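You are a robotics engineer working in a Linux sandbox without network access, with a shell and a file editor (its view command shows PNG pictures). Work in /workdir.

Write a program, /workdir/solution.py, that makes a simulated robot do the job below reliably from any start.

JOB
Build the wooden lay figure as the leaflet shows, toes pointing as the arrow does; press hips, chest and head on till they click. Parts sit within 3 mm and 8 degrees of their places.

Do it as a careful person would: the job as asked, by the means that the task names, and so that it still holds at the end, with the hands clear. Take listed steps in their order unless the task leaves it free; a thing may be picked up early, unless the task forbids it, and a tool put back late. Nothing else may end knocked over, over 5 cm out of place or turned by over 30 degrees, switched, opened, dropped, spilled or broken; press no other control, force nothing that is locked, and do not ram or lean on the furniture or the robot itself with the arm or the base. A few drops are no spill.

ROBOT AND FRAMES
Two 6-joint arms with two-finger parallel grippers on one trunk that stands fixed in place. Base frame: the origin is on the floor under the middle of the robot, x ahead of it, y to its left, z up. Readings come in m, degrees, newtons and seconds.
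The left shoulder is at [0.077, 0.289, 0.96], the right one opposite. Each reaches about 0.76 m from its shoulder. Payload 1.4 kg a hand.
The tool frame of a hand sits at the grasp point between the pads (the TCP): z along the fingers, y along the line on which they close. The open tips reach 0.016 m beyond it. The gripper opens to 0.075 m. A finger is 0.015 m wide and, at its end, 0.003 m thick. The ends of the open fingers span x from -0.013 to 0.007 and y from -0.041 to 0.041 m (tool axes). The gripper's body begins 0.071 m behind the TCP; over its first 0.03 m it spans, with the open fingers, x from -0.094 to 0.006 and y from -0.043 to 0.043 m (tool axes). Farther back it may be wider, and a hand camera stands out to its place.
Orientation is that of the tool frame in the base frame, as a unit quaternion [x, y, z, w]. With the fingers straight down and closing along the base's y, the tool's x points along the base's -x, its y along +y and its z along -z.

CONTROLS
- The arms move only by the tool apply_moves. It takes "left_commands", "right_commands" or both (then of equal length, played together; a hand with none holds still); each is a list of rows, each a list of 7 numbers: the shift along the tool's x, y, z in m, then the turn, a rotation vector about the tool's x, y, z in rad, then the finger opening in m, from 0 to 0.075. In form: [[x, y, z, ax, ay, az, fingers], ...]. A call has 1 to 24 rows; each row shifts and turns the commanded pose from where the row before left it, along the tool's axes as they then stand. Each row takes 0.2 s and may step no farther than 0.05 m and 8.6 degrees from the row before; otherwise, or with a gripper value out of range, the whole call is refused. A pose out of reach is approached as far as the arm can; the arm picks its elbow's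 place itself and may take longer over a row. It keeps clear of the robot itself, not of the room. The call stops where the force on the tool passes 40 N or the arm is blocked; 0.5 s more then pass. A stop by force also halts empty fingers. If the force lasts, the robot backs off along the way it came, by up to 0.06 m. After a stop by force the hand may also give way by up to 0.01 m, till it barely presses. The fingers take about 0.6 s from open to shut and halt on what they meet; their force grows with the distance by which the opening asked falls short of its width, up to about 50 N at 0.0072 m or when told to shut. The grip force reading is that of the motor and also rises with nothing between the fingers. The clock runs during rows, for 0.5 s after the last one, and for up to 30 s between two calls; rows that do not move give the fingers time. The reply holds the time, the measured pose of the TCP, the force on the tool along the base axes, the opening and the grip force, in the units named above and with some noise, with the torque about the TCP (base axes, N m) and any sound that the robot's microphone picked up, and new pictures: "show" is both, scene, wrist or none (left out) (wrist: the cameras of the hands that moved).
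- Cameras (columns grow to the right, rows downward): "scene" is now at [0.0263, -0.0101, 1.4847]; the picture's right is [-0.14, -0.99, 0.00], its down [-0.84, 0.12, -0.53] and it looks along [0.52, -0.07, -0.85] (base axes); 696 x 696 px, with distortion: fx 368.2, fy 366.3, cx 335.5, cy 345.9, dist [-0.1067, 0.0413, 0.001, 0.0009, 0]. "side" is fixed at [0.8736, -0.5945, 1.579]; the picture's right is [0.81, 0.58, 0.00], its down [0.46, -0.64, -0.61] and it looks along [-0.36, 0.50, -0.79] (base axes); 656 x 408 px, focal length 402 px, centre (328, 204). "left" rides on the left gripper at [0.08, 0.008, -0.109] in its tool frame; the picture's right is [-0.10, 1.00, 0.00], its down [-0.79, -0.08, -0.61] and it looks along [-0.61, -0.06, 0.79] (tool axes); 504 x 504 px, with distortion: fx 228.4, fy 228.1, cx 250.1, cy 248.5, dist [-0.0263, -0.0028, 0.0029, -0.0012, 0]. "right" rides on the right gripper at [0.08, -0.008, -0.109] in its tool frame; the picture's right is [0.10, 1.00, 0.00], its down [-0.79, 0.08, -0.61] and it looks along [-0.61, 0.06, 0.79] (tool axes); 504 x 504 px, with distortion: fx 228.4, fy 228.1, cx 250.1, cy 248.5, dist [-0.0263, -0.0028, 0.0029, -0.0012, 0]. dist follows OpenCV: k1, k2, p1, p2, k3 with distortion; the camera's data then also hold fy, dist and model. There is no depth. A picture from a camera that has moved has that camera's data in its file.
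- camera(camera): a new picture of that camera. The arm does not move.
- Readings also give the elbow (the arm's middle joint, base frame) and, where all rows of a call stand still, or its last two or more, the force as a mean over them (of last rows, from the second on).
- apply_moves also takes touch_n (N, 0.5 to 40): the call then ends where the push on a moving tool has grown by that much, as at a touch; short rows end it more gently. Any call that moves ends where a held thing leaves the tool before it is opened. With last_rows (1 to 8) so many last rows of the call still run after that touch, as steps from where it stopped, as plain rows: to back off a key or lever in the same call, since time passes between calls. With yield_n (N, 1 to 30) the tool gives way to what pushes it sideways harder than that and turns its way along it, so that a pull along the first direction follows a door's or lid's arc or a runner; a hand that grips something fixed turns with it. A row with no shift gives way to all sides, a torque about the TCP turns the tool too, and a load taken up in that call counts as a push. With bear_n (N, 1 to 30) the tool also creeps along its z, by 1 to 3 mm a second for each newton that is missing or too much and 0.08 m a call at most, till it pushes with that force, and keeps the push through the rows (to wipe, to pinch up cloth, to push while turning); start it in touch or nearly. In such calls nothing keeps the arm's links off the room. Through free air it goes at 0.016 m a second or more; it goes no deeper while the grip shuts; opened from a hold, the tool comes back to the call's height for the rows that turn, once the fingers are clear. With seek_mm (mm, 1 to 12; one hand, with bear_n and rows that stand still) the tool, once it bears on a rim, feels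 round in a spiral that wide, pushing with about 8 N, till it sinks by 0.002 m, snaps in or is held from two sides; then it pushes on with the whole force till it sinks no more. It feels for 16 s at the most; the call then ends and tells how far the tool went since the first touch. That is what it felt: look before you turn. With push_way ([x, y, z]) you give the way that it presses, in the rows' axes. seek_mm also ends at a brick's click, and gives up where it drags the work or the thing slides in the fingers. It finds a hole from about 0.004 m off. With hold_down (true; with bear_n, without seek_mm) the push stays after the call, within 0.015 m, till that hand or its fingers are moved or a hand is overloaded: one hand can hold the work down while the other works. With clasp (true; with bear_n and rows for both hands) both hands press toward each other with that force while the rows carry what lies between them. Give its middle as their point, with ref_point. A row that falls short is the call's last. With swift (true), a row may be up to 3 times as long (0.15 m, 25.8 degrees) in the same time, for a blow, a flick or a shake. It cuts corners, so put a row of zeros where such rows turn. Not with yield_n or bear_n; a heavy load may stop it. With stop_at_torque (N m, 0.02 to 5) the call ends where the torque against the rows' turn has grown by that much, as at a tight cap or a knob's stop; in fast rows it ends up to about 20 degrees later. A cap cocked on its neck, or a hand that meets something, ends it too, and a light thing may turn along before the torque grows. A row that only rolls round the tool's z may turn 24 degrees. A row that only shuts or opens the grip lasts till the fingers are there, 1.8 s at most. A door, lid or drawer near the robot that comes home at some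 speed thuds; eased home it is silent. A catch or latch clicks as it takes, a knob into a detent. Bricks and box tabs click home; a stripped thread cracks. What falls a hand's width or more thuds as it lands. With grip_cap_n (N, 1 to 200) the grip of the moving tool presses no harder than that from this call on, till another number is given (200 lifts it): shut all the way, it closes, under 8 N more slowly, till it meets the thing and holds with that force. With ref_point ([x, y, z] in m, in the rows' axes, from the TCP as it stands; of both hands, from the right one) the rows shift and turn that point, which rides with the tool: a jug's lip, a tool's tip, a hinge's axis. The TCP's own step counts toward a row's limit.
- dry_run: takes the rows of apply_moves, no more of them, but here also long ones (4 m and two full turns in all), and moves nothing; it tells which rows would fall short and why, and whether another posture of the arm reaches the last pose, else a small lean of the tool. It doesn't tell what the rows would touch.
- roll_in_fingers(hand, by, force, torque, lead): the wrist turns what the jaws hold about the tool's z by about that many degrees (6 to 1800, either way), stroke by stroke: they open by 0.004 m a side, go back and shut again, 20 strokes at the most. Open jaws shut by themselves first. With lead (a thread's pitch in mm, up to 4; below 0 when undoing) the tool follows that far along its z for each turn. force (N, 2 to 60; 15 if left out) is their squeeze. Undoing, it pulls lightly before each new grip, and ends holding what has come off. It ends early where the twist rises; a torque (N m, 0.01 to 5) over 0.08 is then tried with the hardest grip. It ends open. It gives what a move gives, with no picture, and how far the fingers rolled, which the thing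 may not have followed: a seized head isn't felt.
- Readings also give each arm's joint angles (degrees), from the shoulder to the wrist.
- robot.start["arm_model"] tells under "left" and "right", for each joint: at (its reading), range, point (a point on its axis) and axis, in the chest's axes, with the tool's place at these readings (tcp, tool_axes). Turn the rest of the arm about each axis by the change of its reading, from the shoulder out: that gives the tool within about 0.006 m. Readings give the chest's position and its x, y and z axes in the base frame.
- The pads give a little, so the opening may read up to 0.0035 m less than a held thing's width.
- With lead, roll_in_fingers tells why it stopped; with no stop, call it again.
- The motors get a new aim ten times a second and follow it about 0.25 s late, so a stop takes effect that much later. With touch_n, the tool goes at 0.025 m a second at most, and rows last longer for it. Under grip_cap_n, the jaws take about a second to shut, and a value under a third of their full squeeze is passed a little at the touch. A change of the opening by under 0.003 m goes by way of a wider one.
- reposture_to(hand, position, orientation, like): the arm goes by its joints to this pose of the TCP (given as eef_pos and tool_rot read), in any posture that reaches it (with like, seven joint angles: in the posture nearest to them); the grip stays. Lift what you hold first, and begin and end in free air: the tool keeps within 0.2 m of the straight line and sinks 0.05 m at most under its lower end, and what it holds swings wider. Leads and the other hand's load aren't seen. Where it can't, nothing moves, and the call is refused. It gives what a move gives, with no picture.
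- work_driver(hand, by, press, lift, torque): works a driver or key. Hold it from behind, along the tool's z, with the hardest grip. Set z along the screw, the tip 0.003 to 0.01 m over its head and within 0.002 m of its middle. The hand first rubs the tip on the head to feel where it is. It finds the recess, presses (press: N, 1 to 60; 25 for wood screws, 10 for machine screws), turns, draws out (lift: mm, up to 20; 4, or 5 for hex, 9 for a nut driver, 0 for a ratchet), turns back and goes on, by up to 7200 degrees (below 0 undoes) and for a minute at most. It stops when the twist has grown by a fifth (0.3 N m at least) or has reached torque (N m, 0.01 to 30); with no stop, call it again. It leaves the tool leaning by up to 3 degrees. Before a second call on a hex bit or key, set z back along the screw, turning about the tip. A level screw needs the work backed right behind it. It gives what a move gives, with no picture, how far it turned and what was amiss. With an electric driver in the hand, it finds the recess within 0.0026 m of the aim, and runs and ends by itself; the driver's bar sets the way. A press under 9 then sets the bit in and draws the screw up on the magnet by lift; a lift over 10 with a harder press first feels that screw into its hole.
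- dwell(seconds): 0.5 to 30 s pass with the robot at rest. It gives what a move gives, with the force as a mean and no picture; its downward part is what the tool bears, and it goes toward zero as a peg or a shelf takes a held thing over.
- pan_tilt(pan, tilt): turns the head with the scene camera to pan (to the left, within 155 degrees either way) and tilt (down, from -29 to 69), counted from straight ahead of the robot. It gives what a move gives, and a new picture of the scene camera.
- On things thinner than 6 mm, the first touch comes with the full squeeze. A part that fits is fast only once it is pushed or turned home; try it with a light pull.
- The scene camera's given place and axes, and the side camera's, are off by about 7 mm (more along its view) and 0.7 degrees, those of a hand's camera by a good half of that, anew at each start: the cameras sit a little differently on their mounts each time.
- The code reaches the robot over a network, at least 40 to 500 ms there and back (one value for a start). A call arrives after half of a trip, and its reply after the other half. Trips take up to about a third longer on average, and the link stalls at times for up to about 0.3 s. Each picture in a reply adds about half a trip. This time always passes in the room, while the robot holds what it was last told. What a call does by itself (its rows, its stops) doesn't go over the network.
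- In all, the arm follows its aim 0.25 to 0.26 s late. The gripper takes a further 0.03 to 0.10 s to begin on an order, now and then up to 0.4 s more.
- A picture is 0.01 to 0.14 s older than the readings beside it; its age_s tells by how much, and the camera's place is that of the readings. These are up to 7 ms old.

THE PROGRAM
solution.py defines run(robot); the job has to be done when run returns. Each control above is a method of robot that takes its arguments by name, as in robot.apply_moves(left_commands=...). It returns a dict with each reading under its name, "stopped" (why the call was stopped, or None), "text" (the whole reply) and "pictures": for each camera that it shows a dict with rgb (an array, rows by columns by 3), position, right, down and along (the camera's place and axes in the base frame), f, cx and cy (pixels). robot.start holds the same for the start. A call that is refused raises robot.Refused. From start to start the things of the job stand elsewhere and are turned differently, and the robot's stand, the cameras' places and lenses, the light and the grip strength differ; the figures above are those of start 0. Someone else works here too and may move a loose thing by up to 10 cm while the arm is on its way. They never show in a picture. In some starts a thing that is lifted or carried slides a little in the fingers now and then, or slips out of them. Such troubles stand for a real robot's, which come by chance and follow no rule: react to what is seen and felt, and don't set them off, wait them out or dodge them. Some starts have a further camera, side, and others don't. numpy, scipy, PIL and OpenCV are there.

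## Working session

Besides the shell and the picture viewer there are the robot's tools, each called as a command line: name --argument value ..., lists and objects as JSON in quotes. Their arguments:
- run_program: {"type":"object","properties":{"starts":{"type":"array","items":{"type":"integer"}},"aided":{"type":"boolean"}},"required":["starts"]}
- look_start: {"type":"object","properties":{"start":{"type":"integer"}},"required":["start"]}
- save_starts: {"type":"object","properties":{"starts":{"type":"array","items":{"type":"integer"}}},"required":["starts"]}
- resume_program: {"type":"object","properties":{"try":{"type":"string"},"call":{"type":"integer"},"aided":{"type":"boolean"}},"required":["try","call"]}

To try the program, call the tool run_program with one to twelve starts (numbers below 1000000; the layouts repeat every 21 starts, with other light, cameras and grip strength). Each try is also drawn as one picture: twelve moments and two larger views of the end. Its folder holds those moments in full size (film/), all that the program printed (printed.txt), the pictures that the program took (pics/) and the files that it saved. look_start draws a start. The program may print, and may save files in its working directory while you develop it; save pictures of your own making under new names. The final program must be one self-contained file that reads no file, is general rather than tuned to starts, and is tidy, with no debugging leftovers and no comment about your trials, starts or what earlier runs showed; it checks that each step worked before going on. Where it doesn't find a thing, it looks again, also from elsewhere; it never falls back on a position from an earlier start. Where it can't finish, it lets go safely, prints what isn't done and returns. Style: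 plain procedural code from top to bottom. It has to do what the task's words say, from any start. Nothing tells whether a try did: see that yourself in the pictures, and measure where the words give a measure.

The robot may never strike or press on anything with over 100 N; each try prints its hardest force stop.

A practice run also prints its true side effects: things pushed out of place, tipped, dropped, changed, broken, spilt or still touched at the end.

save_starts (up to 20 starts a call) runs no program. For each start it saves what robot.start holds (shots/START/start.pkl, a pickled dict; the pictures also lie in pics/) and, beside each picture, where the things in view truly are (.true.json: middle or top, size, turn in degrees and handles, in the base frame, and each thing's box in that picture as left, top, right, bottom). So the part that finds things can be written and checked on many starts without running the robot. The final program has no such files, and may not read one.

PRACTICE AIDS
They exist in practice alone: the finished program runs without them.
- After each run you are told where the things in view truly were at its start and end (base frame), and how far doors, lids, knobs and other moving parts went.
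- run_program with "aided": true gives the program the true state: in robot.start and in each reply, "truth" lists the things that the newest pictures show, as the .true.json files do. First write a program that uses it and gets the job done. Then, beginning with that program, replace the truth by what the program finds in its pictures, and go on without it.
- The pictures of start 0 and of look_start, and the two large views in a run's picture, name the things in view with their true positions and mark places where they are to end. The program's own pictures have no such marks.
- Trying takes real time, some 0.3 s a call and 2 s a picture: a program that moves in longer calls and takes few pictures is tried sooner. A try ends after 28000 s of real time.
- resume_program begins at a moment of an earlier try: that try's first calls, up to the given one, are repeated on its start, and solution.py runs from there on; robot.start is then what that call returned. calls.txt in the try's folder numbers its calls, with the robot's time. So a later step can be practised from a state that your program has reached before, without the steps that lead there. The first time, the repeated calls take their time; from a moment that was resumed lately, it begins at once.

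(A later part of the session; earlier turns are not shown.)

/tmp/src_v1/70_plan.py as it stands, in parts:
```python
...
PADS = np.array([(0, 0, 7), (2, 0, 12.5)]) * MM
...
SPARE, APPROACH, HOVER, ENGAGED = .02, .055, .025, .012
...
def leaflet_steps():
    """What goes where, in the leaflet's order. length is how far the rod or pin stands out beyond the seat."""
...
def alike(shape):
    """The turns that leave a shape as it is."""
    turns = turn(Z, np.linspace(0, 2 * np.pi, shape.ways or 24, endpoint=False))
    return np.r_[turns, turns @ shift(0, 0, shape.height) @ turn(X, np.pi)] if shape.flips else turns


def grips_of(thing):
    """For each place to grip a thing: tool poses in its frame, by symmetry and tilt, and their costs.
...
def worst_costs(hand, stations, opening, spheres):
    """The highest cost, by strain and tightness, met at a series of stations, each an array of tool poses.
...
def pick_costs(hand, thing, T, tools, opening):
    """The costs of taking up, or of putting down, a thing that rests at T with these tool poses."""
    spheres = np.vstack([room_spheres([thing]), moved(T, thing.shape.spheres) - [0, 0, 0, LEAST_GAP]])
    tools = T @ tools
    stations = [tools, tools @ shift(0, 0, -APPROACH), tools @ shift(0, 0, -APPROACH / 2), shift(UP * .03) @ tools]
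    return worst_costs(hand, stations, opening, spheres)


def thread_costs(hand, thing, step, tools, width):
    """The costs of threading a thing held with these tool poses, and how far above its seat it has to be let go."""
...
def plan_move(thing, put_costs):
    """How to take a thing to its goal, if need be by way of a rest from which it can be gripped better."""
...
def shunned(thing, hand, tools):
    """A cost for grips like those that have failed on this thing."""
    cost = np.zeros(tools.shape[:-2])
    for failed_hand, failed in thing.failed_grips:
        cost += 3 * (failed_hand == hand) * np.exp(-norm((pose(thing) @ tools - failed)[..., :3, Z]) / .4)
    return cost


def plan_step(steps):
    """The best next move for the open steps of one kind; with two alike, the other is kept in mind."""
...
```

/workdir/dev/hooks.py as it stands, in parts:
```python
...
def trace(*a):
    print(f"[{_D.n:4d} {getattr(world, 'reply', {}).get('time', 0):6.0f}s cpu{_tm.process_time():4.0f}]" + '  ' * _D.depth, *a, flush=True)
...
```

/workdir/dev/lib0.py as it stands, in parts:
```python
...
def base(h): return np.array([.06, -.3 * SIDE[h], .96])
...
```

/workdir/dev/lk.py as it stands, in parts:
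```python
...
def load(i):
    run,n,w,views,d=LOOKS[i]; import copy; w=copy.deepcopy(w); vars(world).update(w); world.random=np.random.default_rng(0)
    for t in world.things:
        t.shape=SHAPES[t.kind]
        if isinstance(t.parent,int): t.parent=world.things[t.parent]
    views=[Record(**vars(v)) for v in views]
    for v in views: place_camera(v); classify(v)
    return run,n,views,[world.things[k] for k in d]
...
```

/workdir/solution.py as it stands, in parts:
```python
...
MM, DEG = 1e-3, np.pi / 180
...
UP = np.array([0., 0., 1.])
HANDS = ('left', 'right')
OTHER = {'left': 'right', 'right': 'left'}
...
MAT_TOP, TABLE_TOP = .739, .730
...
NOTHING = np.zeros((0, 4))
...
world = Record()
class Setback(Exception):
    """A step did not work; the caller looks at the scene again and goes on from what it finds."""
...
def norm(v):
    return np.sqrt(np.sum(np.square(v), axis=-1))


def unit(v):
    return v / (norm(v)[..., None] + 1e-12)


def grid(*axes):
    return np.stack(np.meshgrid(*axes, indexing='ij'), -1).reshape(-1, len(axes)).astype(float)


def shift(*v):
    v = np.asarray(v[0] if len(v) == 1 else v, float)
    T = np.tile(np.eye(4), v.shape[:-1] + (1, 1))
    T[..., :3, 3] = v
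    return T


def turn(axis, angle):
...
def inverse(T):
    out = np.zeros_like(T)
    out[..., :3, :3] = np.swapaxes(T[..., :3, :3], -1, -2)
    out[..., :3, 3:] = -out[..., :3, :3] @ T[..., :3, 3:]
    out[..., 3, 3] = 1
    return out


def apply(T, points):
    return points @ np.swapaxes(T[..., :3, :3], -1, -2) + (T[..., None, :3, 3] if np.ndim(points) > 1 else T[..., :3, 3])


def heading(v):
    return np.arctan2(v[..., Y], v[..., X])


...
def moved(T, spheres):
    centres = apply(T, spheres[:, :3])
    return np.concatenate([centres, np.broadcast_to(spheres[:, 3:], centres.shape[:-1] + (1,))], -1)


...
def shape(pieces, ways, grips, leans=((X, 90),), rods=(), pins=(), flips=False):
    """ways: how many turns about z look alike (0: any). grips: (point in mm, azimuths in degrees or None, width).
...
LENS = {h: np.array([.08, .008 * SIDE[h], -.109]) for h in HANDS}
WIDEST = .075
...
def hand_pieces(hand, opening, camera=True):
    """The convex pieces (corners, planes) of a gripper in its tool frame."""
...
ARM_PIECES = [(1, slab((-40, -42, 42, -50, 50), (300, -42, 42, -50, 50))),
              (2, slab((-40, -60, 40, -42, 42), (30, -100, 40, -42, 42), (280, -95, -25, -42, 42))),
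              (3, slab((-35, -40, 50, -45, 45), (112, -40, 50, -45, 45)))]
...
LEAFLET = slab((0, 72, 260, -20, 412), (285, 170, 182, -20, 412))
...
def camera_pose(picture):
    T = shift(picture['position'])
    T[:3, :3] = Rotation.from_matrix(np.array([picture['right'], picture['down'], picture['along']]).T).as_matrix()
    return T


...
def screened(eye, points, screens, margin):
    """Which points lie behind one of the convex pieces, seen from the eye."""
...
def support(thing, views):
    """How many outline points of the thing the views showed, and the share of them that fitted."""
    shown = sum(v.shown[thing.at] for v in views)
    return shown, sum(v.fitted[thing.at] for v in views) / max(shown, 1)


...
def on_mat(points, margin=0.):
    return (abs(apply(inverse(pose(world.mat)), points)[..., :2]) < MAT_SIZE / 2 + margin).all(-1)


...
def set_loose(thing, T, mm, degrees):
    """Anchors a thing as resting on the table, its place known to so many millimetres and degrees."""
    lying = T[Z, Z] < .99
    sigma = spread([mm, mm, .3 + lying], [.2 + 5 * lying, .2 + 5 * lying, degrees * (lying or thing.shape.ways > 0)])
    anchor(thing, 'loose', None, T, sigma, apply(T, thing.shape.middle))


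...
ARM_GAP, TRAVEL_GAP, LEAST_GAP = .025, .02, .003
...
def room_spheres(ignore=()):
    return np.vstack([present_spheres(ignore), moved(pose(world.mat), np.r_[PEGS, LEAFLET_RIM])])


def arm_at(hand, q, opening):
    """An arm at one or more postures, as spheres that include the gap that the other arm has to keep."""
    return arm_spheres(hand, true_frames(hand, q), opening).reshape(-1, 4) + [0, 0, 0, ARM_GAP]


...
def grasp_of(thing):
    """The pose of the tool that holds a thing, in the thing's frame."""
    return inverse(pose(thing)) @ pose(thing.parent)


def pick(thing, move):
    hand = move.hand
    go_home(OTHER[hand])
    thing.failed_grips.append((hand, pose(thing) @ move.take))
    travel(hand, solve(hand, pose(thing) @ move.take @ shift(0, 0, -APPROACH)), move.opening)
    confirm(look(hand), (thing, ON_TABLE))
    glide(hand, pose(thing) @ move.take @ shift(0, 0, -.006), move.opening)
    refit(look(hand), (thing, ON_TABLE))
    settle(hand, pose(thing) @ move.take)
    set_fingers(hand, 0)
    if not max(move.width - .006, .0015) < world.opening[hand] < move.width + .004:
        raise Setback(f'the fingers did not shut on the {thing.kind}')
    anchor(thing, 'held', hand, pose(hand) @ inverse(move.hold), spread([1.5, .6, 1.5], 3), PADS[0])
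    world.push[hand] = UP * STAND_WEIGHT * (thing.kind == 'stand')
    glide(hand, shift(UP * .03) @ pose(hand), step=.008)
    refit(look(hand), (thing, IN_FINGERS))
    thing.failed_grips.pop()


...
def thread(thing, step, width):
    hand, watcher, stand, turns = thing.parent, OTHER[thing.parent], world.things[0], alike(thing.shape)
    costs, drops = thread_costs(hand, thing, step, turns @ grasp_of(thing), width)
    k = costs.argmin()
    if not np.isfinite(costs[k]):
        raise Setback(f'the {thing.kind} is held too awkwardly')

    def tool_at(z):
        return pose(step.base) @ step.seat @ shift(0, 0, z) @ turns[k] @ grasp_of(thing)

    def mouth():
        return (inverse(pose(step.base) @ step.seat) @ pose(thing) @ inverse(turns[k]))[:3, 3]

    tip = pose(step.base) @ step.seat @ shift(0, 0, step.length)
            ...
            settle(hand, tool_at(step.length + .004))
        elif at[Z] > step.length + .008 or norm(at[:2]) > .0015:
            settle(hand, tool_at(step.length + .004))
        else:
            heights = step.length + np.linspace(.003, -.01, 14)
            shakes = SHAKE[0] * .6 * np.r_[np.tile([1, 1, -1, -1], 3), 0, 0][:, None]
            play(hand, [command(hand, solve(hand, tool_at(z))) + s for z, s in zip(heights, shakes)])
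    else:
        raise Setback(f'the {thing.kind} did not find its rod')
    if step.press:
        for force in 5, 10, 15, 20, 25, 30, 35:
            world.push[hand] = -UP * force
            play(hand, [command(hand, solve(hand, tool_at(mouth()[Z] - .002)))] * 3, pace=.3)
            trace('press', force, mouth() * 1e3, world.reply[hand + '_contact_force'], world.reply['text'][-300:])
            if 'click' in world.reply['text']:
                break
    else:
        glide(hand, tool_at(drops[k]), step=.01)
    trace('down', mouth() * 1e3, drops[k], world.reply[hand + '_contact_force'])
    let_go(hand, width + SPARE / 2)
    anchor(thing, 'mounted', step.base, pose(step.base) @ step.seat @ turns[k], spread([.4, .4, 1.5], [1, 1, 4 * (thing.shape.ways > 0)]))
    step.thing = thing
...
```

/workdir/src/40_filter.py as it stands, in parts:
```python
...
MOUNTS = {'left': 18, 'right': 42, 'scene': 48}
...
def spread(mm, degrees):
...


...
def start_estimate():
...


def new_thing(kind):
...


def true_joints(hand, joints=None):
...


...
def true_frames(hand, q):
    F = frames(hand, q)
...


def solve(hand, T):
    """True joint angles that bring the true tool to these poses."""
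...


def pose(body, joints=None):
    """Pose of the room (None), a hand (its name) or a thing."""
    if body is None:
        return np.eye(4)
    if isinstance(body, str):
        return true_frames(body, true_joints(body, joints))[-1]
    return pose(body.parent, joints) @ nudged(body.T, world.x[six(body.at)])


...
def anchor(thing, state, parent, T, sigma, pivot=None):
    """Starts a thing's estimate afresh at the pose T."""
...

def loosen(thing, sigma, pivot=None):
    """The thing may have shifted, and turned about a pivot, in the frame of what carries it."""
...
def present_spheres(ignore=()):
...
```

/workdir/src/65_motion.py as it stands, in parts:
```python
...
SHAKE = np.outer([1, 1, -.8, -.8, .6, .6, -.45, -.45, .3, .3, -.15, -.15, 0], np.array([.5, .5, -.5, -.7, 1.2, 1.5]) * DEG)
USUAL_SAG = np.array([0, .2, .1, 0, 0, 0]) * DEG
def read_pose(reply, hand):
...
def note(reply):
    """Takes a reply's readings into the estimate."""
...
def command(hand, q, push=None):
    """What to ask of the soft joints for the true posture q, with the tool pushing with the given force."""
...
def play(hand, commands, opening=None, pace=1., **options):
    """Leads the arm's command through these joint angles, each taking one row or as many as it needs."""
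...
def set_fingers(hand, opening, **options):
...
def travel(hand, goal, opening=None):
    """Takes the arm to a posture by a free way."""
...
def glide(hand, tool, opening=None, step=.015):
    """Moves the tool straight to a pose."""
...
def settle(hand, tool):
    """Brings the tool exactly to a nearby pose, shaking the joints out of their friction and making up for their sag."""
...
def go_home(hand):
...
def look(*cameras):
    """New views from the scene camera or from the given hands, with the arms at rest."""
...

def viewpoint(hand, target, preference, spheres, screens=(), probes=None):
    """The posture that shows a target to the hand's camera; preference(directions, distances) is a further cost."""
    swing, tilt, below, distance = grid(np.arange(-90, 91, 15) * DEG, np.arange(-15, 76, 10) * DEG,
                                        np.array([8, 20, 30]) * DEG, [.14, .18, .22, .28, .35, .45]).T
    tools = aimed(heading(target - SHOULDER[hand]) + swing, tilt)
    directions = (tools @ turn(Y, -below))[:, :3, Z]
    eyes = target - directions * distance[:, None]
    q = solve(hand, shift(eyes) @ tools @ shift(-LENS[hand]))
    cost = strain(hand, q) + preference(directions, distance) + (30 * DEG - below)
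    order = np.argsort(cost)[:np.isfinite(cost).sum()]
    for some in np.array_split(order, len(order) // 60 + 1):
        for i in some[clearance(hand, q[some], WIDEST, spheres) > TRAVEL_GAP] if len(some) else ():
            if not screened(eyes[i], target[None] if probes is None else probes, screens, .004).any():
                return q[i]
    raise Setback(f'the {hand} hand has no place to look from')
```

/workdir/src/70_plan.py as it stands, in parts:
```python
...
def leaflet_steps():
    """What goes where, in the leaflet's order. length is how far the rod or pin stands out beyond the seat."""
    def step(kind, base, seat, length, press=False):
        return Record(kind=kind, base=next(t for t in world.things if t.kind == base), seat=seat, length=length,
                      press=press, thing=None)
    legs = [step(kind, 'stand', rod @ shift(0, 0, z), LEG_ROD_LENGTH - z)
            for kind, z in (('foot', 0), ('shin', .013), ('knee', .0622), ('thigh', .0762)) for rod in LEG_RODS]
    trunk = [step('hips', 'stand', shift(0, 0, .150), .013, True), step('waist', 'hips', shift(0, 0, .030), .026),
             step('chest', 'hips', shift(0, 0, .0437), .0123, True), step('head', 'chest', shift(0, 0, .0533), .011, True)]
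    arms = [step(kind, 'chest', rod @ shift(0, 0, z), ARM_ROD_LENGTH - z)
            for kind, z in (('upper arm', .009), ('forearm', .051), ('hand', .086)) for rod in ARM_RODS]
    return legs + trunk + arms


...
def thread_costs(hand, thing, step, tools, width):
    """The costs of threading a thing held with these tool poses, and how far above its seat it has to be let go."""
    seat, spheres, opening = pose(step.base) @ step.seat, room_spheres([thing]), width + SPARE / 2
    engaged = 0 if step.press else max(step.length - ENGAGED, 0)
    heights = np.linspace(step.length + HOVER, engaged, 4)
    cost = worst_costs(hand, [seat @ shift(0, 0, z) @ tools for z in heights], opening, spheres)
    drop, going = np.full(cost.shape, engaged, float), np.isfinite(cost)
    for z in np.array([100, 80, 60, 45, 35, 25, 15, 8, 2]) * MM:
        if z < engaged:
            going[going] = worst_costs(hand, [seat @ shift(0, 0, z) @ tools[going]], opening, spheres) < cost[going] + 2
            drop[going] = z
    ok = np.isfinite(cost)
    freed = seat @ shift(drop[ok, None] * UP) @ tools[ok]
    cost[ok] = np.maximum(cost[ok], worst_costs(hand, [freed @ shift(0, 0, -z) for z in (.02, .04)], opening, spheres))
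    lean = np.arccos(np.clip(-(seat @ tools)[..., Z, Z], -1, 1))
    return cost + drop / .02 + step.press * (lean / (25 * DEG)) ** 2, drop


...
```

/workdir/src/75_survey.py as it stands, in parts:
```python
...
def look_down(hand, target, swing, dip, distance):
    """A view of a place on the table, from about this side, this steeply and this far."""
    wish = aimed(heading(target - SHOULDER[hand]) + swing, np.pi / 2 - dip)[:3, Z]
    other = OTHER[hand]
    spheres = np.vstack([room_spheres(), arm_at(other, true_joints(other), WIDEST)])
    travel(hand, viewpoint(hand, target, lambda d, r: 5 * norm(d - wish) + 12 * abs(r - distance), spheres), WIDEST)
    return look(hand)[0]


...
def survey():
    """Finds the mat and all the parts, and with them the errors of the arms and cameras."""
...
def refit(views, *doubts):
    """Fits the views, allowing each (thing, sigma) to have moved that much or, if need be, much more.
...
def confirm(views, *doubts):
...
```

```bash
cd /workdir && cat dev/hooks.py dev/aid.py dev/collect.py dev/replay.py dev/cu.py tools/build.py tools/show.py; ls dev tools runs
```

```text
# ==== development hooks (not part of the final program) ====
import pickle as _pk, time as _tm, os as _os, sys as _sys, traceback as _tb
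cv2.setNumThreads(1)
np.set_printoptions(precision=2, suppress=True, linewidth=220, legacy='1.25')
_D = Record(n=0, depth=0, save=True, t0=_tm.time(), snap=0)
def trace(*a):
    print(f"[{_D.n:4d} {getattr(world, 'reply', {}).get('time', 0):6.0f}s cpu{_tm.process_time():4.0f}]" + '  ' * _D.depth, *a, flush=True)
class _Logged:
    def __init__(s, robot):
        s.robot, s.start, s.Refused = robot, robot.start, robot.Refused; _os.makedirs('log', exist_ok=True); s.keep('start', {}, robot.start)
    def keep(s, name, kw, r):
        if not _D.save: return
        e = {k: v for k, v in r.items() if k != 'pictures'}
        e['pictures'] = {c: dict(p, rgb=cv2.imencode('.png', np.ascontiguousarray(p['rgb'], np.uint8))[1]) for c, p in (r.get('pictures') or {}).items() if c != 'side'}
        _pk.dump((name, kw, e), open(f'log/{_D.n:04d}.pkl', 'wb'))
    def __getattr__(s, name):
        def call(**kw):
            r = getattr(s.robot, name)(**kw); _D.n += 1; s.keep(name, kw, r)
            snd = [l for l in r.get('text', '').split('\n') if 'sound' in l or 'heard' in l]
            if snd or r.get('stopped'): trace('   ', snd, r.get('stopped'))
            return r
        return call
def _snapshot(name, args):
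    if _D.save:
        _pk.dump(({k: v for k, v in vars(world).items() if k not in ('robot', 'reply')}, args), open(f'log/{_D.n:04d}_{name}.snap', 'wb'))
def _say(a):
    if hasattr(a, 'kind') and hasattr(a, 'state'): return f'{a.kind}@{np.round(pose(a)[:3, 3], 3).tolist()}' + (f' lean{np.degrees(np.arccos(np.clip(pose(a)[2, 2], -1, 1))):.0f}')
    if hasattr(a, 'hold'): return f"{a.hand} cost {a.cost:.1f} tilt {np.degrees(np.arccos(np.clip(-a.hold[2, 2], -1, 1))):.0f}" + (' REST' if a.rest is not None else '')
    return a if isinstance(a, str) else ''
def _wrap(name):
    f = globals()[name]
    def g(*a, **k):
        trace(name, *[_say(x) for x in a]); _snapshot(name, a); _D.depth += 1
        try: return f(*a, **k)
        except Setback as e: trace('SETBACK', e); raise
        finally: _D.depth -= 1
    globals()[name] = g
for _n in ('survey', 'place_stand', 'pick', 'put_down', 'thread', 'recover', 'search', 'press', 'inspect'):
    if _n in globals(): _wrap(_n)
def _draw(v, k=1.5):
    im = cv2.resize((255 * (v.rgb[..., ::-1] / 255.) ** .7).astype(np.uint8), None, fx=k, fy=k, interpolation=cv2.INTER_CUBIC)
    for f in features(v) + fingertips(v):
        for p in np.round(((f.pixels + .5) * k - .5) * 16).astype(np.int32): cv2.circle(im, (int(p[0]), int(p[1])), 9, (0, 255, 0) if f.material is not None else (255, 0, 255), -1, cv2.LINE_AA, 4)
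    return im[::-1, ::-1] if v.camera != 'scene' else im
_refit = refit
def refit(views, *doubts, **k):
    try: return _refit(views, *doubts, **k)
    finally:
        trace('  fit', '+'.join(v.camera[0] for v in views), *[f'{t.kind} {support(t, views)[0]:.0f}/{support(t, views)[1]:.2f}' for t, _ in doubts], *[f'open {world.opening[h] * 1e3:.1f}' for h in HANDS if held(h)])
        for v in views:
            place_camera(v); cv2.imwrite(f'log/{_D.n:04d}_{v.camera}.jpg', _draw(v))
_survey = survey
def survey():
    _survey(); trace(*[_say(t) if t.state != 'lost' else t.kind + ' LOST' for t in world.things])
    for h in HANDS: trace(h, world.x[six(OFFSETS[h])] / DEG, world.x[six(TOOLS[h])][:3] * 1e3)
_run = run
def run(robot):
    try: _run(_Logged(robot))
    except Exception: _tb.print_exc(file=_sys.stdout)
    import resource; trace('end; real', round(_tm.time() - _D.t0), 'MB', resource.getrusage(resource.RUSAGE_SELF).ru_maxrss // 1024)
_KIND={'figure stand':'stand','waist ball':'waist','wooden foot':'foot','wooden shin':'shin','knee ball':'knee','wooden thigh':'thigh','wooden upper arm':'upper arm','wooden forearm':'forearm','wooden hand':'hand'}
_survey2=survey
def survey():
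    _survey2()
    TT=[]
    for t in world.robot.start['truth']:
        k=_KIND[t['name']]; T=on_plane(t['centre'][0],t['centre'][1],t['yaw']*DEG,t['foot_top_z'][0]); TT.append((k,T@shift(0,.009,0) if k=='foot' else T))
    M=np.array([apply(pose(t),t.shape.middle) for t in present()])
    for t in world.things:
        if t.kind in [k for k,_ in TT]: t.state='lost'
    for k,T in TT:
        d=M-apply(T,SHAPES[k].middle); d=d[norm(d[:,:2]).argmin()]*[1,1,0]
        set_loose(next(t for t in world.things if t.kind==k and t.state=='lost'),shift(d if norm(d)<.025 else 0*d)@T,3,3)
_ps=place_stand
def place_stand():
    T=pose(world.things[0])
    if norm(T[:2,3]-[.43,0])>.07 or abs(T[0,0])>.45: _ps()
def place_stand():
    TT=[(t['name'],np.array(t['centre'])) for t in world.robot.start['truth']]; views=[]
    for name,c in sorted(TT,key=lambda a:a[1][1]):
        if name in('figure stand','wooden thigh','wooden shin'): continue
        hand='left' if c[1]>.03 else 'right'; go_home(OTHER[hand])
        for swing,dip in((-35,70),(35,40)):
            try: views.append((name,c,look_down(hand,c,swing*DEG,dip*DEG,.18),_D.n))
            except Setback as e: trace(e)
    _snapshot('end',[(n,c,k) for n,c,_,k in views])
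def build(): pass
# python dev/replay.py RUN [snap]: replays logged replies through the present code
import sys,os,pickle,glob; sys.path.insert(0,'/workdir/dev')
import full; from full import *
class Fake:
    Refused=type('Refused',(Exception,),{})
    def __init__(s,run,n=0): s.run=run; s.n=n; s.start=s.get()[2]
    def get(s):
        f=f'{s.run}/log/{s.n:04d}.pkl'
        if not os.path.exists(f): raise SystemExit('log ends')
        name,kw,e=pickle.load(open(f,'rb'))
        for p in e['pictures'].values(): p['rgb']=cv2.imdecode(p['rgb'],1)
        return name,kw,e
    def __getattr__(s,name):
        def call(**kw):
            s.n+=1; n,k,e=s.get()
            while kw.get('show') and not k.get('show'): s.n+=1; n,k,e=s.get()
            if k.get('show') and not kw.get('show'): s.n-=1; n,k,e=s.get()
            full._D.n=s.n-1
            return e
        return call
def restore(run,snap):
    f=sorted(glob.glob(f'{run}/log/{snap}*.snap'))[0]; w,args=pickle.load(open(f,'rb')); world.random=np.random.default_rng(0); vars(world).update(w)
    for t in world.things: t.shape=SHAPES[t.kind]
    n=int(os.path.basename(f)[:4])
    full._D.save=False; full._D.n=n; world.robot=full._Logged(Fake(run,n)); world.reply=world.robot.start
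    return os.path.basename(f)[5:-5],args
_tr=full.travel
def _travel(*a,**k):
    try: _tr(*a,**k)
    except Setback as e:
        if 'stopped' in str(e): raise
full.travel=_travel
os.makedirs('/tmp/rp/log',exist_ok=True)
if __name__=='__main__':
    run_dir=os.path.abspath(sys.argv[1]); os.chdir('/tmp/rp'); full._D.save=False
    if len(sys.argv)>2: name,args=restore(run_dir,sys.argv[2]); getattr(full,name)(*args)
    else: full.run(Fake(run_dir))
import sys; sys.path.insert(0,'/workdir/dev'); sys.path.insert(0,'/workdir/tools')
from replay import *; from mont import mont
KIND={'figure stand':'stand','waist ball':'waist','wooden foot':'foot','wooden shin':'shin','knee ball':'knee','wooden thigh':'thigh','wooden upper arm':'upper arm','wooden forearm':'forearm','wooden hand':'hand','hip block':'hips'}
def getview(run,n):
    name,kw,e=Fake(run,n).get(); note(e); cam=[c for c in e['pictures']][0]; return classify(new_view(cam,e['pictures'][cam]))
def closeups(run):
    run='/workdir/runs/'+run; _,L=restore(run,'*end'[0:0]+'0*end'); out=[]
    for name,c,n in L:
        if not out or out[-1][1] is not c and norm(out[-1][1]-c)>0: out.append((KIND[name],c,[]))
        out[-1][2].append(n)
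    return run,out
def zoom(v,point,r=40,k=4,gamma=.6,marks=(),text='',img=None):
    c=np.round(project(v,point[None])[0][0]).astype(int); src=v.rgb[...,::-1] if img is None else np.dstack([img]*3)
    im=cv2.copyMakeBorder(src,200,200,200,200,0)[c[1]+200-r:c[1]+200+r,c[0]+200-r:c[0]+200+r]
    im=cv2.resize(np.uint8(255*(im/255.)**gamma),None,fx=k,fy=k,interpolation=cv2.INTER_CUBIC)
    for px,col in marks:
        for p in np.round(((np.asarray(px).reshape(-1,2)-c+r+.5)*k-.5)*16).astype(np.int32): cv2.circle(im,(int(p[0]),int(p[1])),14,col,-1,cv2.LINE_AA,4)
    im=(im[::-1,::-1] if v.camera!='scene' else im).copy(); cv2.putText(im,text,(3,14),0,.45,(0,255,255),1); return im
if __name__=='__main__':
    ims=[]
    for s,kinds in[(1,'knee waist foot'),(2,'foot knee'),(10,'waist knee hand'),(12,'forearm'),(14,'waist hips'),(3,'waist'),(7,'knee')]:
        run,L=closeups(f'011_start{s}')
        for kind,c,ns in L:
            if kind in kinds.split():
                for n in ns:
                    v=getview(run,n); ims.append(zoom(v,c,48,2,text=f'{s} {kind} {norm(v.T[:3,3]-c):.2f}'))
    mont(ims,10,'/workdir/view/a.png')
import glob,sys,re
src=''.join(open(f).read() for f in sorted(glob.glob('/workdir/src/*.py'))).rstrip()+'\n'
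open('/workdir/dev/core.py','w').write(src+'\n\ndef trace(*a): print(*a)\n')
open('/workdir/dev/full.py','w').write(src+open('/workdir/dev/hooks.py').read())
if 'dev' in sys.argv: open('/workdir/solution.py','w').write(src+open('/workdir/dev/hooks.py').read()+''.join(open(f).read() for f in sys.argv[2:]))
if 'final' in sys.argv: open('/workdir/solution.py','w').write(re.sub(r'(?m)^ *trace\(.*\)\n','',src))
# python tools/show.py COLS SCALE crop(x0,y0,x1,y1|-) run:call[,call..] ...
import sys,glob,cv2; sys.path.insert(0,'/workdir/tools'); from mont import mont
cols,scale,box=int(sys.argv[1]),float(sys.argv[2]),sys.argv[3]; ims=[]
for a in sys.argv[4:]:
    run,calls=a.split(':')
    for c in calls.split(','):
        lo,hi=(map(int,c.split('-')) if '-' in c else (int(c),int(c)))
        for n in range(lo,hi+1):
            for f in sorted(glob.glob((f'/workdir/runs/{run}' if run!='rp' else '/tmp/rp')+f'/log/{n:04d}_*.jpg')):
                im=cv2.imread(f)
                if box!='-': x0,y0,x1,y1=map(int,box.split(',')); im=im[y0:y1,x0:x1].copy()
                cv2.putText(im,run[-7:]+' '+f.split('/')[-1][:-4],(3,14),0,.45,(0,255,255),1); ims.append(im)
mont(ims,cols,'/workdir/view/a.png',scale)
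dev:
__pycache__
aid.py
cal0.pkl
cal0b.pkl
cal1.py
cal2.py
cal3.py
col1.py
collect.py
core.py
cu.py
dry.py
fit1.pkl
fit1.py
fit1v.py
fit2.py
fr1.py
fr2.py
fr3.py
full.py
hooks.py
kin.py
lib0.py
lk.py
log
looks.pkl
mats.pkl
off.py
pv.py
rect1.py
replay.py
t1.py
t10.py
t11.py
t12.py
t13.py
t2.py
t20.py
t21.py
t22.py
t23.py
t24.py
t25.py
t26.py
t27.py
t3.py
t4.py
t5.py
t6.py
t7.py
t8.py
t9.py
vis0.py

runs:
002_start0
003_start0
004_start0
004_start13
004_start4
005_start0
006_start0
007_start0
007_start5
008_start0
008_start5
009_start15
009_start4
009_start5
010_start15
010_start4
010_start5
011_start1
011_start10
011_start12
011_start14
011_start16
011_start2
011_start3
011_start6
011_start7
011_start8

tools:
build.py
mont.py
show.py
```

View /workdir/start0/pics/000_scene.png

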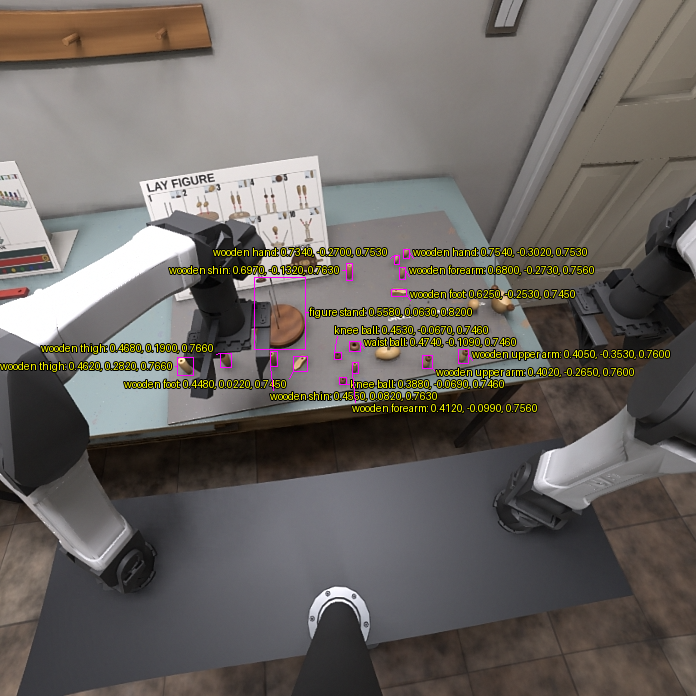

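```bash
cd /workdir && cat runs/010_start4/printed.txt | cut -c1-200 | tail -90; ls runs/010_start4 runs/010_start4/film
```

```text
[ 233    480s cpu  55]     fit l+r thigh 51/0.88 stand 93/0.80 open 19.8
[ 233    480s cpu  55]   mouth [-0.74 -3.62 -0.98]
[ 236    486s cpu  56]     fit l+r thigh 57/0.86 stand 93/0.74 open 19.8
[ 236    486s cpu  56]   mouth [ 1.11 -1.67  2.28]
[ 238    491s cpu  57]     fit l+r thigh 59/0.83 stand 95/0.78 open 19.8
[ 238    491s cpu  57]   mouth [ 0.38 -3.02  3.12]
[ 240    496s cpu  58]     fit l+r thigh 57/0.79 stand 94/0.77 open 19.9
[ 240    496s cpu  58]   mouth [ 0.89 -1.29  2.7 ]
[ 242    501s cpu  59]     fit l+r thigh 58/0.76 stand 94/0.73 open 19.9
[ 242    501s cpu  59]   mouth [ 1.79 -2.77  2.36]
[ 244    506s cpu  60]     fit l+r thigh 58/0.81 stand 93/0.77 open 19.9
[ 244    506s cpu  60]   mouth [ 2.13 -1.23  1.05]
[ 246    511s cpu  61]     fit l+r thigh 57/0.79 stand 92/0.78 open 19.9
[ 246    511s cpu  61]   mouth [ 1.2  -0.9   1.28]
[ 248    516s cpu  62]     fit l+r thigh 54/0.80 stand 93/0.77 open 19.9
[ 248    516s cpu  62]   mouth [  0.49  -0.29 -11.87]
[ 249    519s cpu  62]   down [-1.02 -0.37 10.69] 0.002 [0.7, -0.9, 3.0]
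[ 253    523s cpu  63]     fit l+r thigh 46/0.70 stand 107/0.75
[ 253    523s cpu  63]   seated [  0.59  -0.99 -14.52  -0.96  -0.76   7.47]
[ 253    523s cpu  64] pick hips@[0.473, -0.378, 0.739] lean0 right cost 2.6 tilt 22
[ 256    533s cpu  64]     fit r hips 68/0.88
[ 258    535s cpu  64]     fit r hips 62/0.61
[ 262    542s cpu  64]     fit r hips 56/0.91 open 31.9
[ 262    542s cpu  64] thread hips@[0.467, -0.377, 0.766] lean4  
[ 265    550s cpu  65]     fit r+l hips 84/0.92 stand 104/0.92 open 31.9
[ 265    550s cpu  65]   mouth [-3.91  2.34 23.06]
[ 267    555s cpu  65]     fit r+l hips 83/0.93 stand 107/0.88 open 31.9
[ 267    555s cpu  65]   mouth [0.02 0.29 1.98]
[ 269    560s cpu  66]     fit r+l hips 72/0.93 stand 107/0.88 open 31.9
[ 269    560s cpu  66]   mouth [-0.85 -0.87 -9.85]
[ 270    560s cpu  66]       ['heard: snap'] None
[ 270    562s cpu  66]   press 5 [-0.72 -1.21  0.22] [-0.7, 0.7, 6.2] : [36.4, 47.9, 0.0, 50.6, 72.5, 71.6, -62.0]
right_elbow: [0.2317, -0.1715, 1.1405]
right joints allow a turn about the tool's z of: [180.0, -50.0]
chest position: [-0.0002, -0.0001, 0.96]
chest axes: [[1.0, 0.0, 0.0001], [0.0, 1.0, 0.0], [-0.0001, 0.0, 1.0]]
head pan, tilt: [-4.9, 55.1]
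heard: snap
[ 271    563s cpu  66]   press 10 [-0.69 -1.05 -0.52] [-3.6, -1.6, 9.3] t_joint angles: [36.4, 47.7, 0.0, 51.3, 72.0, 71.7, -62.0]
right_elbow: [0.2348, -0.17, 1.1384]
right joints allow a turn about the tool's z of: [180.0, -50.0]
chest position: [-0.0002, -0.0001, 0.96]
chest axes: [[1.0, 0.0, 0.0002], [0.0, 1.0, 0.0], [-0.0002, 0.0, 1.0]]
head pan, tilt: [-4.9, 55.1]
[ 272    564s cpu  66]   press 15 [-1.03 -1.08 -0.98] [-2.2, -0.8, 13.1] t_joint angles: [36.4, 47.6, 0.0, 51.6, 71.8, 71.8, -62.0]
right_elbow: [0.2348, -0.17, 1.1384]
right joints allow a turn about the tool's z of: [190.0, -50.0]
chest position: [-0.0003, -0.0001, 0.96]
chest axes: [[1.0, 0.0, 0.0003], [0.0, 1.0, 0.0], [-0.0003, 0.0, 1.0]]
head pan, tilt: [-4.9, 55.1]
[ 273    566s cpu  66]   press 20 [-1.28 -0.85 -1.98] [-3.1, -0.8, 18.9] joint angles: [36.4, 47.6, 0.0, 51.9, 71.7, 71.9, -62.0]
right_elbow: [0.2315, -0.1743, 1.1406]
right joints allow a turn about the tool's z of: [190.0, -50.0]
chest position: [-0.0004, -0.0001, 0.96]
chest axes: [[1.0, 0.0, 0.0003], [0.0, 1.0, 0.0], [-0.0003, 0.0, 1.0]]
head pan, tilt: [-4.9, 55.1]
[ 274    567s cpu  66]   press 25 [-2.45  0.81 -3.69] [-2.9, -1.0, 24.1] _joint angles: [36.4, 47.9, 0.0, 51.8, 72.1, 71.9, -62.0]
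right_elbow: [0.2335, -0.1724, 1.135]
right joints allow a turn about the tool's z of: [190.0, -50.0]
chest position: [-0.0005, -0.0001, 0.96]
chest axes: [[1.0, 0.0, 0.0004], [0.0, 1.0, 0.0], [-0.0004, 0.0, 1.0]]
head pan, tilt: [-4.9, 55.1]
[ 275    568s cpu  66]   press 30 [-1.3   2.31 -9.08] [2.5, 0.5, 29.6] _joint angles: [36.6, 47.8, 0.0, 53.2, 71.0, 71.9, -61.9]
right_elbow: [0.2345, -0.174, 1.1381]
right joints allow a turn about the tool's z of: [190.0, -50.0]
chest position: [-0.0005, -0.0001, 0.96]
chest axes: [[1.0, 0.0, 0.0004], [0.0, 1.0, 0.0], [-0.0004, 0.0, 1.0]]
head pan, tilt: [-4.9, 55.1]
[ 276    568s cpu  66]       [] stopped in row 4 (right hand): the arm was blocked; the commanded pose is now the measured one
[ 276    570s cpu  66]   SETBACK the right arm was stopped: stopped in row 4 (right hand): the arm was blocked; the commanded pose is now the measured one
Traceback (most recent call last):
  File "solution.py", line 1589, in run
    try: _run(_Logged(robot))
         ~~~~^^^^^^^^^^^^^^^^
  File "solution.py", line 1516, in run
    build()
    ~~~~~^^
  File "solution.py", line 1525, in build
    thread(thing, step, move.width)
    ~~~~~~^^^^^^^^^^^^^^^^^^^^^^^^^
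  File "solution.py", line 1565, in g
    try: return f(*a, **k)
                ~^^^^^^^^^
  File "solution.py", line 1476, in thread
    play(hand, [command(hand, solve(hand, tool_at(mouth()[Z] - .002)))] * 3, pace=.3)
    ~~~~^^^^^^^^^^^^^^^^^^^^^^^^^^^^^^^^^^^^^^^^^^^^^^^^^^^^^^^^^^^^^^^^^^^^^^^^^^^^^
  File "solution.py", line 1050, in play
    raise Setback(f'the {hand} arm was stopped: {reply["stopped"]}')
<run_path>.Setback: the right arm was stopped: stopped in row 4 (right hand): the arm was blocked; the commanded pose is now the measured one
[ 276    570s cpu  66] end; real 602 MB 203
runs/010_start4:
calls.txt
film
film.png
log
pics
printed.txt
solution.py

runs/010_start4/film:
00_0s.png
01_18s.png
02_43s.png
03_78s.png
04_106s.png
05_142s.png
06_194s.png
07_242s.png
08_300s.png
09_374s.png
10_466s.png
11_570s.png
```

```bash
cd /workdir && cp -r src /tmp/src_v2 && python - <<'EOF'
import re
def sub(f, a, b, n=1):
    s=open(f).read(); assert s.count(a)>=1, (f,a); open(f,'w').write(s.replace(a,b) if n==0 else s.replace(a,b,n))
# steps are bodies
sub('src/70_plan.py', '''    """What goes where, in the leaflet's order. length is how far the rod or pin stands out beyond the seat."""
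    def step(kind, base, seat, length, press=False):
        return Record(kind=kind, base=next(t for t in world.things if t.kind == base), seat=seat, length=length,
                      press=press, thing=None)
''', '''    """The seats in the leaflet's order, each fixed to its base. length is how far the rod or pin stands out beyond it."""
    rigid = new_thing('seat').at

    def step(kind, base, seat, length, press=False):
        return Record(kind=kind, parent=next(t for t in world.things if t.kind == base), T=seat, at=rigid, length=length,
                      press=press, thing=None, clicked=False, good=False, mends=0)
''')
sub('src/70_plan.py', 'pose(step.base) @ step.seat', 'pose(step)')
sub('src/40_filter.py', '"""Pose of the room (None), a hand (its name) or a thing."""', '"""Pose of the room (None), a hand (its name), a thing or a seat."""')
sub('src/65_motion.py', '''def viewpoint(hand, target, preference, spheres, screens=(), probes=None):
    """The posture that shows a target to the hand's camera; preference(directions, distances) is a further cost."""
''', '''def behind(eye, points, spheres):
    """Whether any of the spheres stands between the eye and one of the points."""
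    rays, offsets = unit(points - eye), spheres[:, :3] - eye
    along = np.clip(rays @ offsets.T, 0, norm(points - eye)[:, None] - .01)
    return (norm(offsets - along[..., None] * rays[:, None]) < spheres[:, 3]).any()


def viewpoint(hand, probes, preference, spheres, screens=(), hiders=NOTHING):
    """The posture that shows the probes to the hand's camera; preference(directions, distances) is a further cost."""
    target, screens = probes.mean(0), [(pose(world.mat), LEAFLET), *screens]
''')
sub('src/65_motion.py', '''            if not screened(eyes[i], target[None] if probes is None else probes, screens, .004).any():''',
 '''            if not screened(eyes[i], probes, screens, .004).any() and not behind(eyes[i], probes, hiders):''')
sub('src/75_survey.py', 'viewpoint(hand, target, lambda', 'viewpoint(hand, target[None], lambda')
EOF
cat > src/80_act.py <<'EOF'


# ---------------------------------------------------------------------------------------------------- handling

ON_TABLE, IN_FINGERS = spread([.7, .7, 0], [0, 0, .7]), spread([.3, .15, .3], [.4, .8, .4])
STAND_WEIGHT = 5.5
PRESS_FORCES = 6, 9, 12, 16, 20, 25
SEAT_HEIGHT_LIMIT, SEAT_TURN_LIMIT = 2.5 * MM, 4 * DEG


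def on_rod(thing):
    """How much a mounted thing may shift and turn between two looks."""
    return spread([.1, .1, 1], [.2, .2, 2 * (thing.shape.ways > 0)])


def grasp_of(thing):
    """The pose of the tool that holds a thing, in the thing's frame."""
    return inverse(pose(thing)) @ pose(thing.parent)


def grip(thing, move, *doubts):
    """Closes the fingers on a thing, looking at it twice on the way."""
    hand = move.hand
    thing.failed_grips.append((hand, pose(thing) @ move.take))
    travel(hand, solve(hand, pose(thing) @ move.take @ shift(0, 0, -APPROACH)), move.opening)
    confirm(look(hand), *doubts)
    glide(hand, pose(thing) @ move.take @ shift(0, 0, -.006), move.opening)
    refit(look(hand), *doubts)
    settle(hand, pose(thing) @ move.take)
    set_fingers(hand, move.width)
    set_fingers(hand, 0)
    if not max(move.width - .006, .0015) < world.opening[hand] < move.width + .004:
        raise Setback(f'the fingers did not shut on the {thing.kind}')
    miss = shift((inverse(pose(hand)) @ pose(thing) @ move.take)[:3, 3] * [1, 0, 1])
    anchor(thing, 'held', hand, pose(hand) @ miss @ inverse(move.hold), spread([1, .6, 1], 3), PADS[0])
    thing.width = move.width


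def pick(thing, move):
    hand = move.hand
    go_home(OTHER[hand])
    grip(thing, move, (thing, ON_TABLE))
    world.push[hand] = UP * STAND_WEIGHT * (thing.kind == 'stand')
    glide(hand, shift(UP * .03) @ pose(hand), step=.008)
    refit(look(hand), (thing, IN_FINGERS))
    thing.failed_grips.pop()


def let_go(hand, opening):
    world.push[hand] = np.zeros(3)
    play(hand, [command(hand, true_joints(hand))] * 2)
    set_fingers(hand, opening)


def put_down(thing, rest):
    hand, turns, opening = thing.parent, alike(thing.shape), thing.width + SPARE
    goal = rest @ turns[pick_costs(hand, thing, rest, turns @ grasp_of(thing), opening).argmin()]
    travel(hand, solve(hand, shift(UP * .03) @ goal @ grasp_of(thing)))
    refit(look(hand), (thing, IN_FINGERS))
    glide(hand, shift(UP * .004) @ goal @ grasp_of(thing), step=.008)
    world.push[hand] = np.zeros(3)
    play(hand, command(hand, solve(hand, shift(UP * -.003) @ goal @ grasp_of(thing))) + .5 * SHAKE[4:])
    let_go(hand, opening)
    set_loose(thing, shift((pose(thing) - goal)[:3, 3] * [1, 1, 0]) @ goal, 2, 4)
    glide(hand, pose(hand) @ shift(0, 0, -APPROACH))
    refit(look(hand), (thing, ON_TABLE))


# ---------------------------------------------------------------------------------------------------- threading

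def tool_at(thing, step, height):
    """The tool pose that holds the thing this far above its seat."""
    return pose(step) @ shift(0, 0, height) @ thing.turned @ grasp_of(thing)


def mouth(thing, step):
    """Where the mouth of the held thing's bore is, counted from its seat."""
    return (inverse(pose(step)) @ pose(thing) @ inverse(thing.turned))[:3, 3]


def watch(thing, step, way):
    """Sets the free hand where its camera sees the rod's tip from the side, clear of the other arm's way."""
    hand, watcher = thing.parent, OTHER[thing.parent]
    tip, row = pose(step) @ shift(0, 0, step.length), pose(world.things[0])[:3, X]
    F = true_frames(hand, solve(hand, tool_at(thing, step, step.length)))
    across = unit(np.cross(tip[:3, Z], tip[:3, 3] - apply(F[-1], LENS[hand])))

    def preference(directions, distances):
        in_line = np.exp(-np.square((directions @ np.cross(UP, row)) / .25))
        return 12 * distances - 6 * abs(directions @ across) + 2 * abs(directions[:, Z] + .3) + 2 * in_line
    spheres = np.vstack([room_spheres(), arm_at(hand, np.r_[way, [true_joints(hand)]], thing.width)])
    screens = [(F[-1], piece) for piece in hand_pieces(hand, thing.width)] + [(F[i], piece) for i, piece in ARM_PIECES]
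    travel(watcher, viewpoint(watcher, apply(tip, grid([0], [0], [-.011, -.003])), preference, spheres, screens), WIDEST)


def enter(thing, step):
    """Brings the bore over the rod and feels it on to the rod's tip."""
    hand, depth = thing.parent, min(.01, step.length - MM)
    for _ in range(16):
        confirm(look(*HANDS), (thing, IN_FINGERS), (world.things[0], ON_TABLE))
        aside, height = norm(mouth(thing, step)[:2]), mouth(thing, step)[Z] - step.length
        trace('mouth', mouth(thing, step) * 1e3 - [0, 0, step.length * 1e3])
        if height < -.45 * depth and aside < .002:
            return
        if height < .001:
            glide(hand, shift(pose(step)[:3, Z] * (.006 - height)) @ pose(hand))
        if height < .001 or height > .009 or aside > .002:
            settle(hand, tool_at(thing, step, step.length + .005))
            continue
        fade = np.r_[np.ones(12), .5, 0, 0][:, None]
        circle = turn(Z, np.arange(15) * 75 * DEG)[:, :3, X] * fade * 1.2 * MM @ pose(step)[:3, :3].T
        tools = shift(circle) @ np.array([tool_at(thing, step, step.length + z) for z in np.linspace(.003, -depth, 15)])
        shakes = .45 * SHAKE[0] * fade * np.resize([1, 1, -1, -1], 15)[:, None]
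        play(hand, [command(hand, q) for q in solve(hand, tools)] + shakes)
    raise Setback(f'the {thing.kind} did not find its rod')


def lower(thing, step, height):
    """Leads the thing down its rod, as far as it goes freely."""
    while (goal := max(height, mouth(thing, step)[Z] - .03)) < mouth(thing, step)[Z] - .002:
        glide(thing.parent, tool_at(thing, step, goal), step=.008)
        trace('  lower', goal * 1e3, mouth(thing, step) * 1e3, world.reply[thing.parent + '_contact_force'])
        if goal == height or mouth(thing, step)[Z] > goal + .008:
            return


def press(thing, step):
    """Presses the thing on, harder each time, till it clicks."""
    hand = thing.parent
    for force in PRESS_FORCES:
        if world.clicked:
            break
        world.push[hand] = -UP * force
        tool = tool_at(thing, step, max(mouth(thing, step)[Z] - .003, -.001))
        play(hand, command(hand, solve(hand, tool)) + .4 * SHAKE[6:])
        trace('press', force, mouth(thing, step) * 1e3, world.reply[hand + '_contact_force'])
    step.clicked = world.clicked


def seat(thing, step, height):
    """Takes a thing that is on its rod down to this height, lets go and sees whether it sits right."""
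    hand, stand = thing.parent, world.things[0]
    try:
        press(thing, step) if step.press else lower(thing, step, height)
    except Setback as reason:
        print(reason)
    let_go(hand, thing.width + SPARE / 2)
    anchor(thing, 'mounted', step, pose(step), spread([.3, .3, 1], [.7, .7, 4 * (thing.shape.ways > 0)]))
    step.thing = thing
    loosen(stand, spread([3, 3, 0], [0, 0, 3]))
    glide(hand, pose(hand) @ shift(0, 0, -.04))
    views = look(*HANDS)
    step.good = not refit(views, (thing, on_rod(thing)), (stand, ON_TABLE)) and support(thing, views)[0] > 14 \
        and sits_right(step) and thing.kind != 'hand'


def seat_error(step):
    """How far a mounted thing sits above its seat, and how far it is turned on it."""
    T = inverse(pose(step)) @ pose(step.thing)
    return T[Z, 3], heading(T[:2, X]) * (step.thing.shape.ways > 0)


def sits_right(step):
    height, turned = seat_error(step)
    trace('seated', step.kind, np.array([height * 1e3, turned / DEG]), step.clicked)
    return step.clicked if step.press else abs(height) < SEAT_HEIGHT_LIMIT and abs(turned) < SEAT_TURN_LIMIT


def thread(thing, step):
    hand, turns = thing.parent, alike(thing.shape)
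    costs, drops = thread_costs(hand, thing, step, turns @ grasp_of(thing), thing.width)
    if not np.isfinite(costs.min()):
        raise Setback(f'the {thing.kind} is held too awkwardly')
    thing.turned, drop = turns[costs.argmin()], drops[costs.argmin()]
    last = tool_at(thing, step, drop)
    way = solve(hand, np.array([tool_at(thing, step, step.length + HOVER), last, last @ shift(0, 0, -.04)]))
    watch(thing, step, way)
    travel(hand, way[0])
    world.clicked = False
    enter(thing, step)
    seat(thing, step, drop)


def inspect(step):
    """Looks closely at a mounted thing, with one camera from the side and one from as far along its rod as may be."""
    thing, stand, axis = step.thing, world.things[0], pose(step)[:3, Z]
    probes, hiders = apply(pose(thing), thing.shape.middle)[None], present_spheres([thing])
    near = 'left' if axis[Y] + probes[0, Y] > 0 else 'right'
    for hand in HANDS:
        go_home(hand)
    for hand, steep in (near, thing.shape.ways > 0), (OTHER[near], False):
        spheres = np.vstack([room_spheres(), arm_at(OTHER[hand], true_joints(OTHER[hand]), WIDEST)])
        travel(hand, viewpoint(hand, probes, lambda d, r: 25 * r + 5 * abs(np.arccos(-d @ axis) - (0 if steep else 1.3)),
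                               spheres, hiders=hiders[hiders[:, 3] > .004]), WIDEST)
    misfits = refit(look(*HANDS), (thing, 2 * on_rod(thing)), (stand, ON_TABLE))
    if misfits:
        raise Setback(f'the {misfits[0].kind} is not where it should be')
    step.good = sits_right(step)


def mend(step):
    """Grips a mounted thing once more, to turn it straight or to press it home."""
    thing, best = step.thing, Record(cost=np.inf)
    spheres = np.vstack([room_spheres([thing]), moved(pose(thing), thing.shape.spheres) - [0, 0, 0, LEAST_GAP]])
    for hand, g in [(hand, g) for g in grips_of(thing) for hand in HANDS if g.takes is g.holds]:
        holds, opening = g.holds.reshape(-1, 4, 4), g.width + SPARE * .6
        now = pose(thing) @ holds
        stations = [now, pose(step) @ holds] + [now @ shift(0, 0, -z) for z in (APPROACH / 2, APPROACH)]
        cost = worst_costs(hand, stations, opening, spheres) + shunned(thing, hand, holds)
        cost += step.press * (2 * np.arccos(-holds[:, Z, Z].clip(-1, 1))) ** 2
        if cost.min() < best.cost:
            best = Record(cost=cost.min(), hand=hand, width=g.width, opening=opening, take=holds[cost.argmin()],
                          hold=holds[cost.argmin()], rest=None)
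    step.mends += 1
    if not np.isfinite(best.cost):
        raise Setback(f'the mounted {thing.kind} cannot be gripped')
    go_home(OTHER[best.hand])
    grip(thing, best, (thing, on_rod(thing)), (world.things[0], ON_TABLE))
    thing.turned, world.clicked = np.eye(4), False
    play(best.hand, command(best.hand, solve(best.hand, tool_at(thing, step, mouth(thing, step)[Z]))) + .5 * SHAKE[4:])
    seat(thing, step, 0)
EOF
cat > src/90_run.py <<'EOF'


# ---------------------------------------------------------------------------------------------------- the job

def place_stand():
    stand = world.things[0]
    spots = grid(np.arange(.38, .54, .01), np.arange(-.12, .121, .01), [MAT_TOP])
    spheres = room_spheres([stand])
    room = (norm(spots[:, None, :2] - spheres[:, :2]) - spheres[:, 3]).min(1) - .062
    cost = np.where(on_mat(spots, -.068) & (room > .008), .1 * np.exp(-room / .02) + norm(spots[:, :2] - [.42, 0]), np.inf)
    rests = [shift(spots[cost.argmin()]) @ turn(Z, yaw * DEG) for yaw in (-90, 90)]
    moves = [plan_move(stand, lambda hand, g: pick_costs(hand, stand, rest, g.holds, g.opening).min(0)) for rest in rests]
    k = np.argmin([move.cost for move in moves])
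    trace('stand to', rests[k][:3, 3], cost.min(), moves[k].cost)
    pick(stand, moves[k])
    put_down(stand, rests[k])


def run(robot):
    world.robot, world.joints, world.opening, world.random = robot, {}, {}, np.random.default_rng(0)
    world.sag, world.clicked = {h: USUAL_SAG for h in HANDS}, False
    start_estimate()
    note(robot.start)
    world.aim, world.grip, world.push = dict(world.joints), {h: WIDEST for h in HANDS}, {h: np.zeros(3) for h in HANDS}
    world.tint = {camera: np.ones(3) for camera in MOUNTS}
    world.mount = {h: inverse(read_pose(robot.start, h)) @ camera_pose(robot.start['pictures'][h]) for h in HANDS}
    world.steps = leaflet_steps()
    survey()
    place_stand()
    build()


def build():
    while any(step.thing is None for step in world.steps):
        kind = next(step.kind for step in world.steps if step.thing is None)
        thing, step, move = plan_step([step for step in world.steps if step.kind == kind and step.thing is None])
        pick(thing, move)
        if move.rest is not None:
            put_down(thing, move.rest)
            continue
        thread(thing, step)
        while not step.good and step.mends < 2:
            try:
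                inspect(step)
                if not step.good:
                    mend(step)
            except Setback:
                step.mends += 1
    for hand in HANDS:
        go_home(hand)
EOF
sed -i "s/'recover', 'search', 'press', 'inspect')/'recover', 'search', 'mend', 'inspect')/" dev/hooks.py
python - <<'EOF'
s=open('/workdir/dev/hooks.py').read()
s=s.replace("    return a if isinstance(a, str) else ''","    if hasattr(a, 'length'): return f'{a.kind} seat {np.round(pose(a)[:3, 3], 3).tolist()}'\n    return a if isinstance(a, str) else ''")
open('/workdir/dev/hooks.py','w').write(s)
EOF
python tools/build.py dev dev/aid.py && python -m pyflakes solution.py 2>/dev/null | head; python -c "
import pickle;e=pickle.load(open('runs/010_start4/log/0000.pkl','rb'))[2];print([t['name'] for t in e['truth']]); print(e['truth'][0])"
```

```text
['figure stand', 'waist ball', 'wooden foot', 'wooden shin', 'knee ball', 'wooden thigh', 'wooden upper arm', 'wooden forearm', 'wooden hand', 'wooden foot', 'wooden shin', 'knee ball', 'wooden thigh', 'wooden upper arm', 'wooden forearm', 'wooden hand']
{'name': 'figure stand', 'centre': [0.459, 0.073, 0.82], 'size': [0.124, 0.124, 0.163], 'yaw': 74.0, 'tilt': 0, 'foot_top_z': [0.739, 0.902]}
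```

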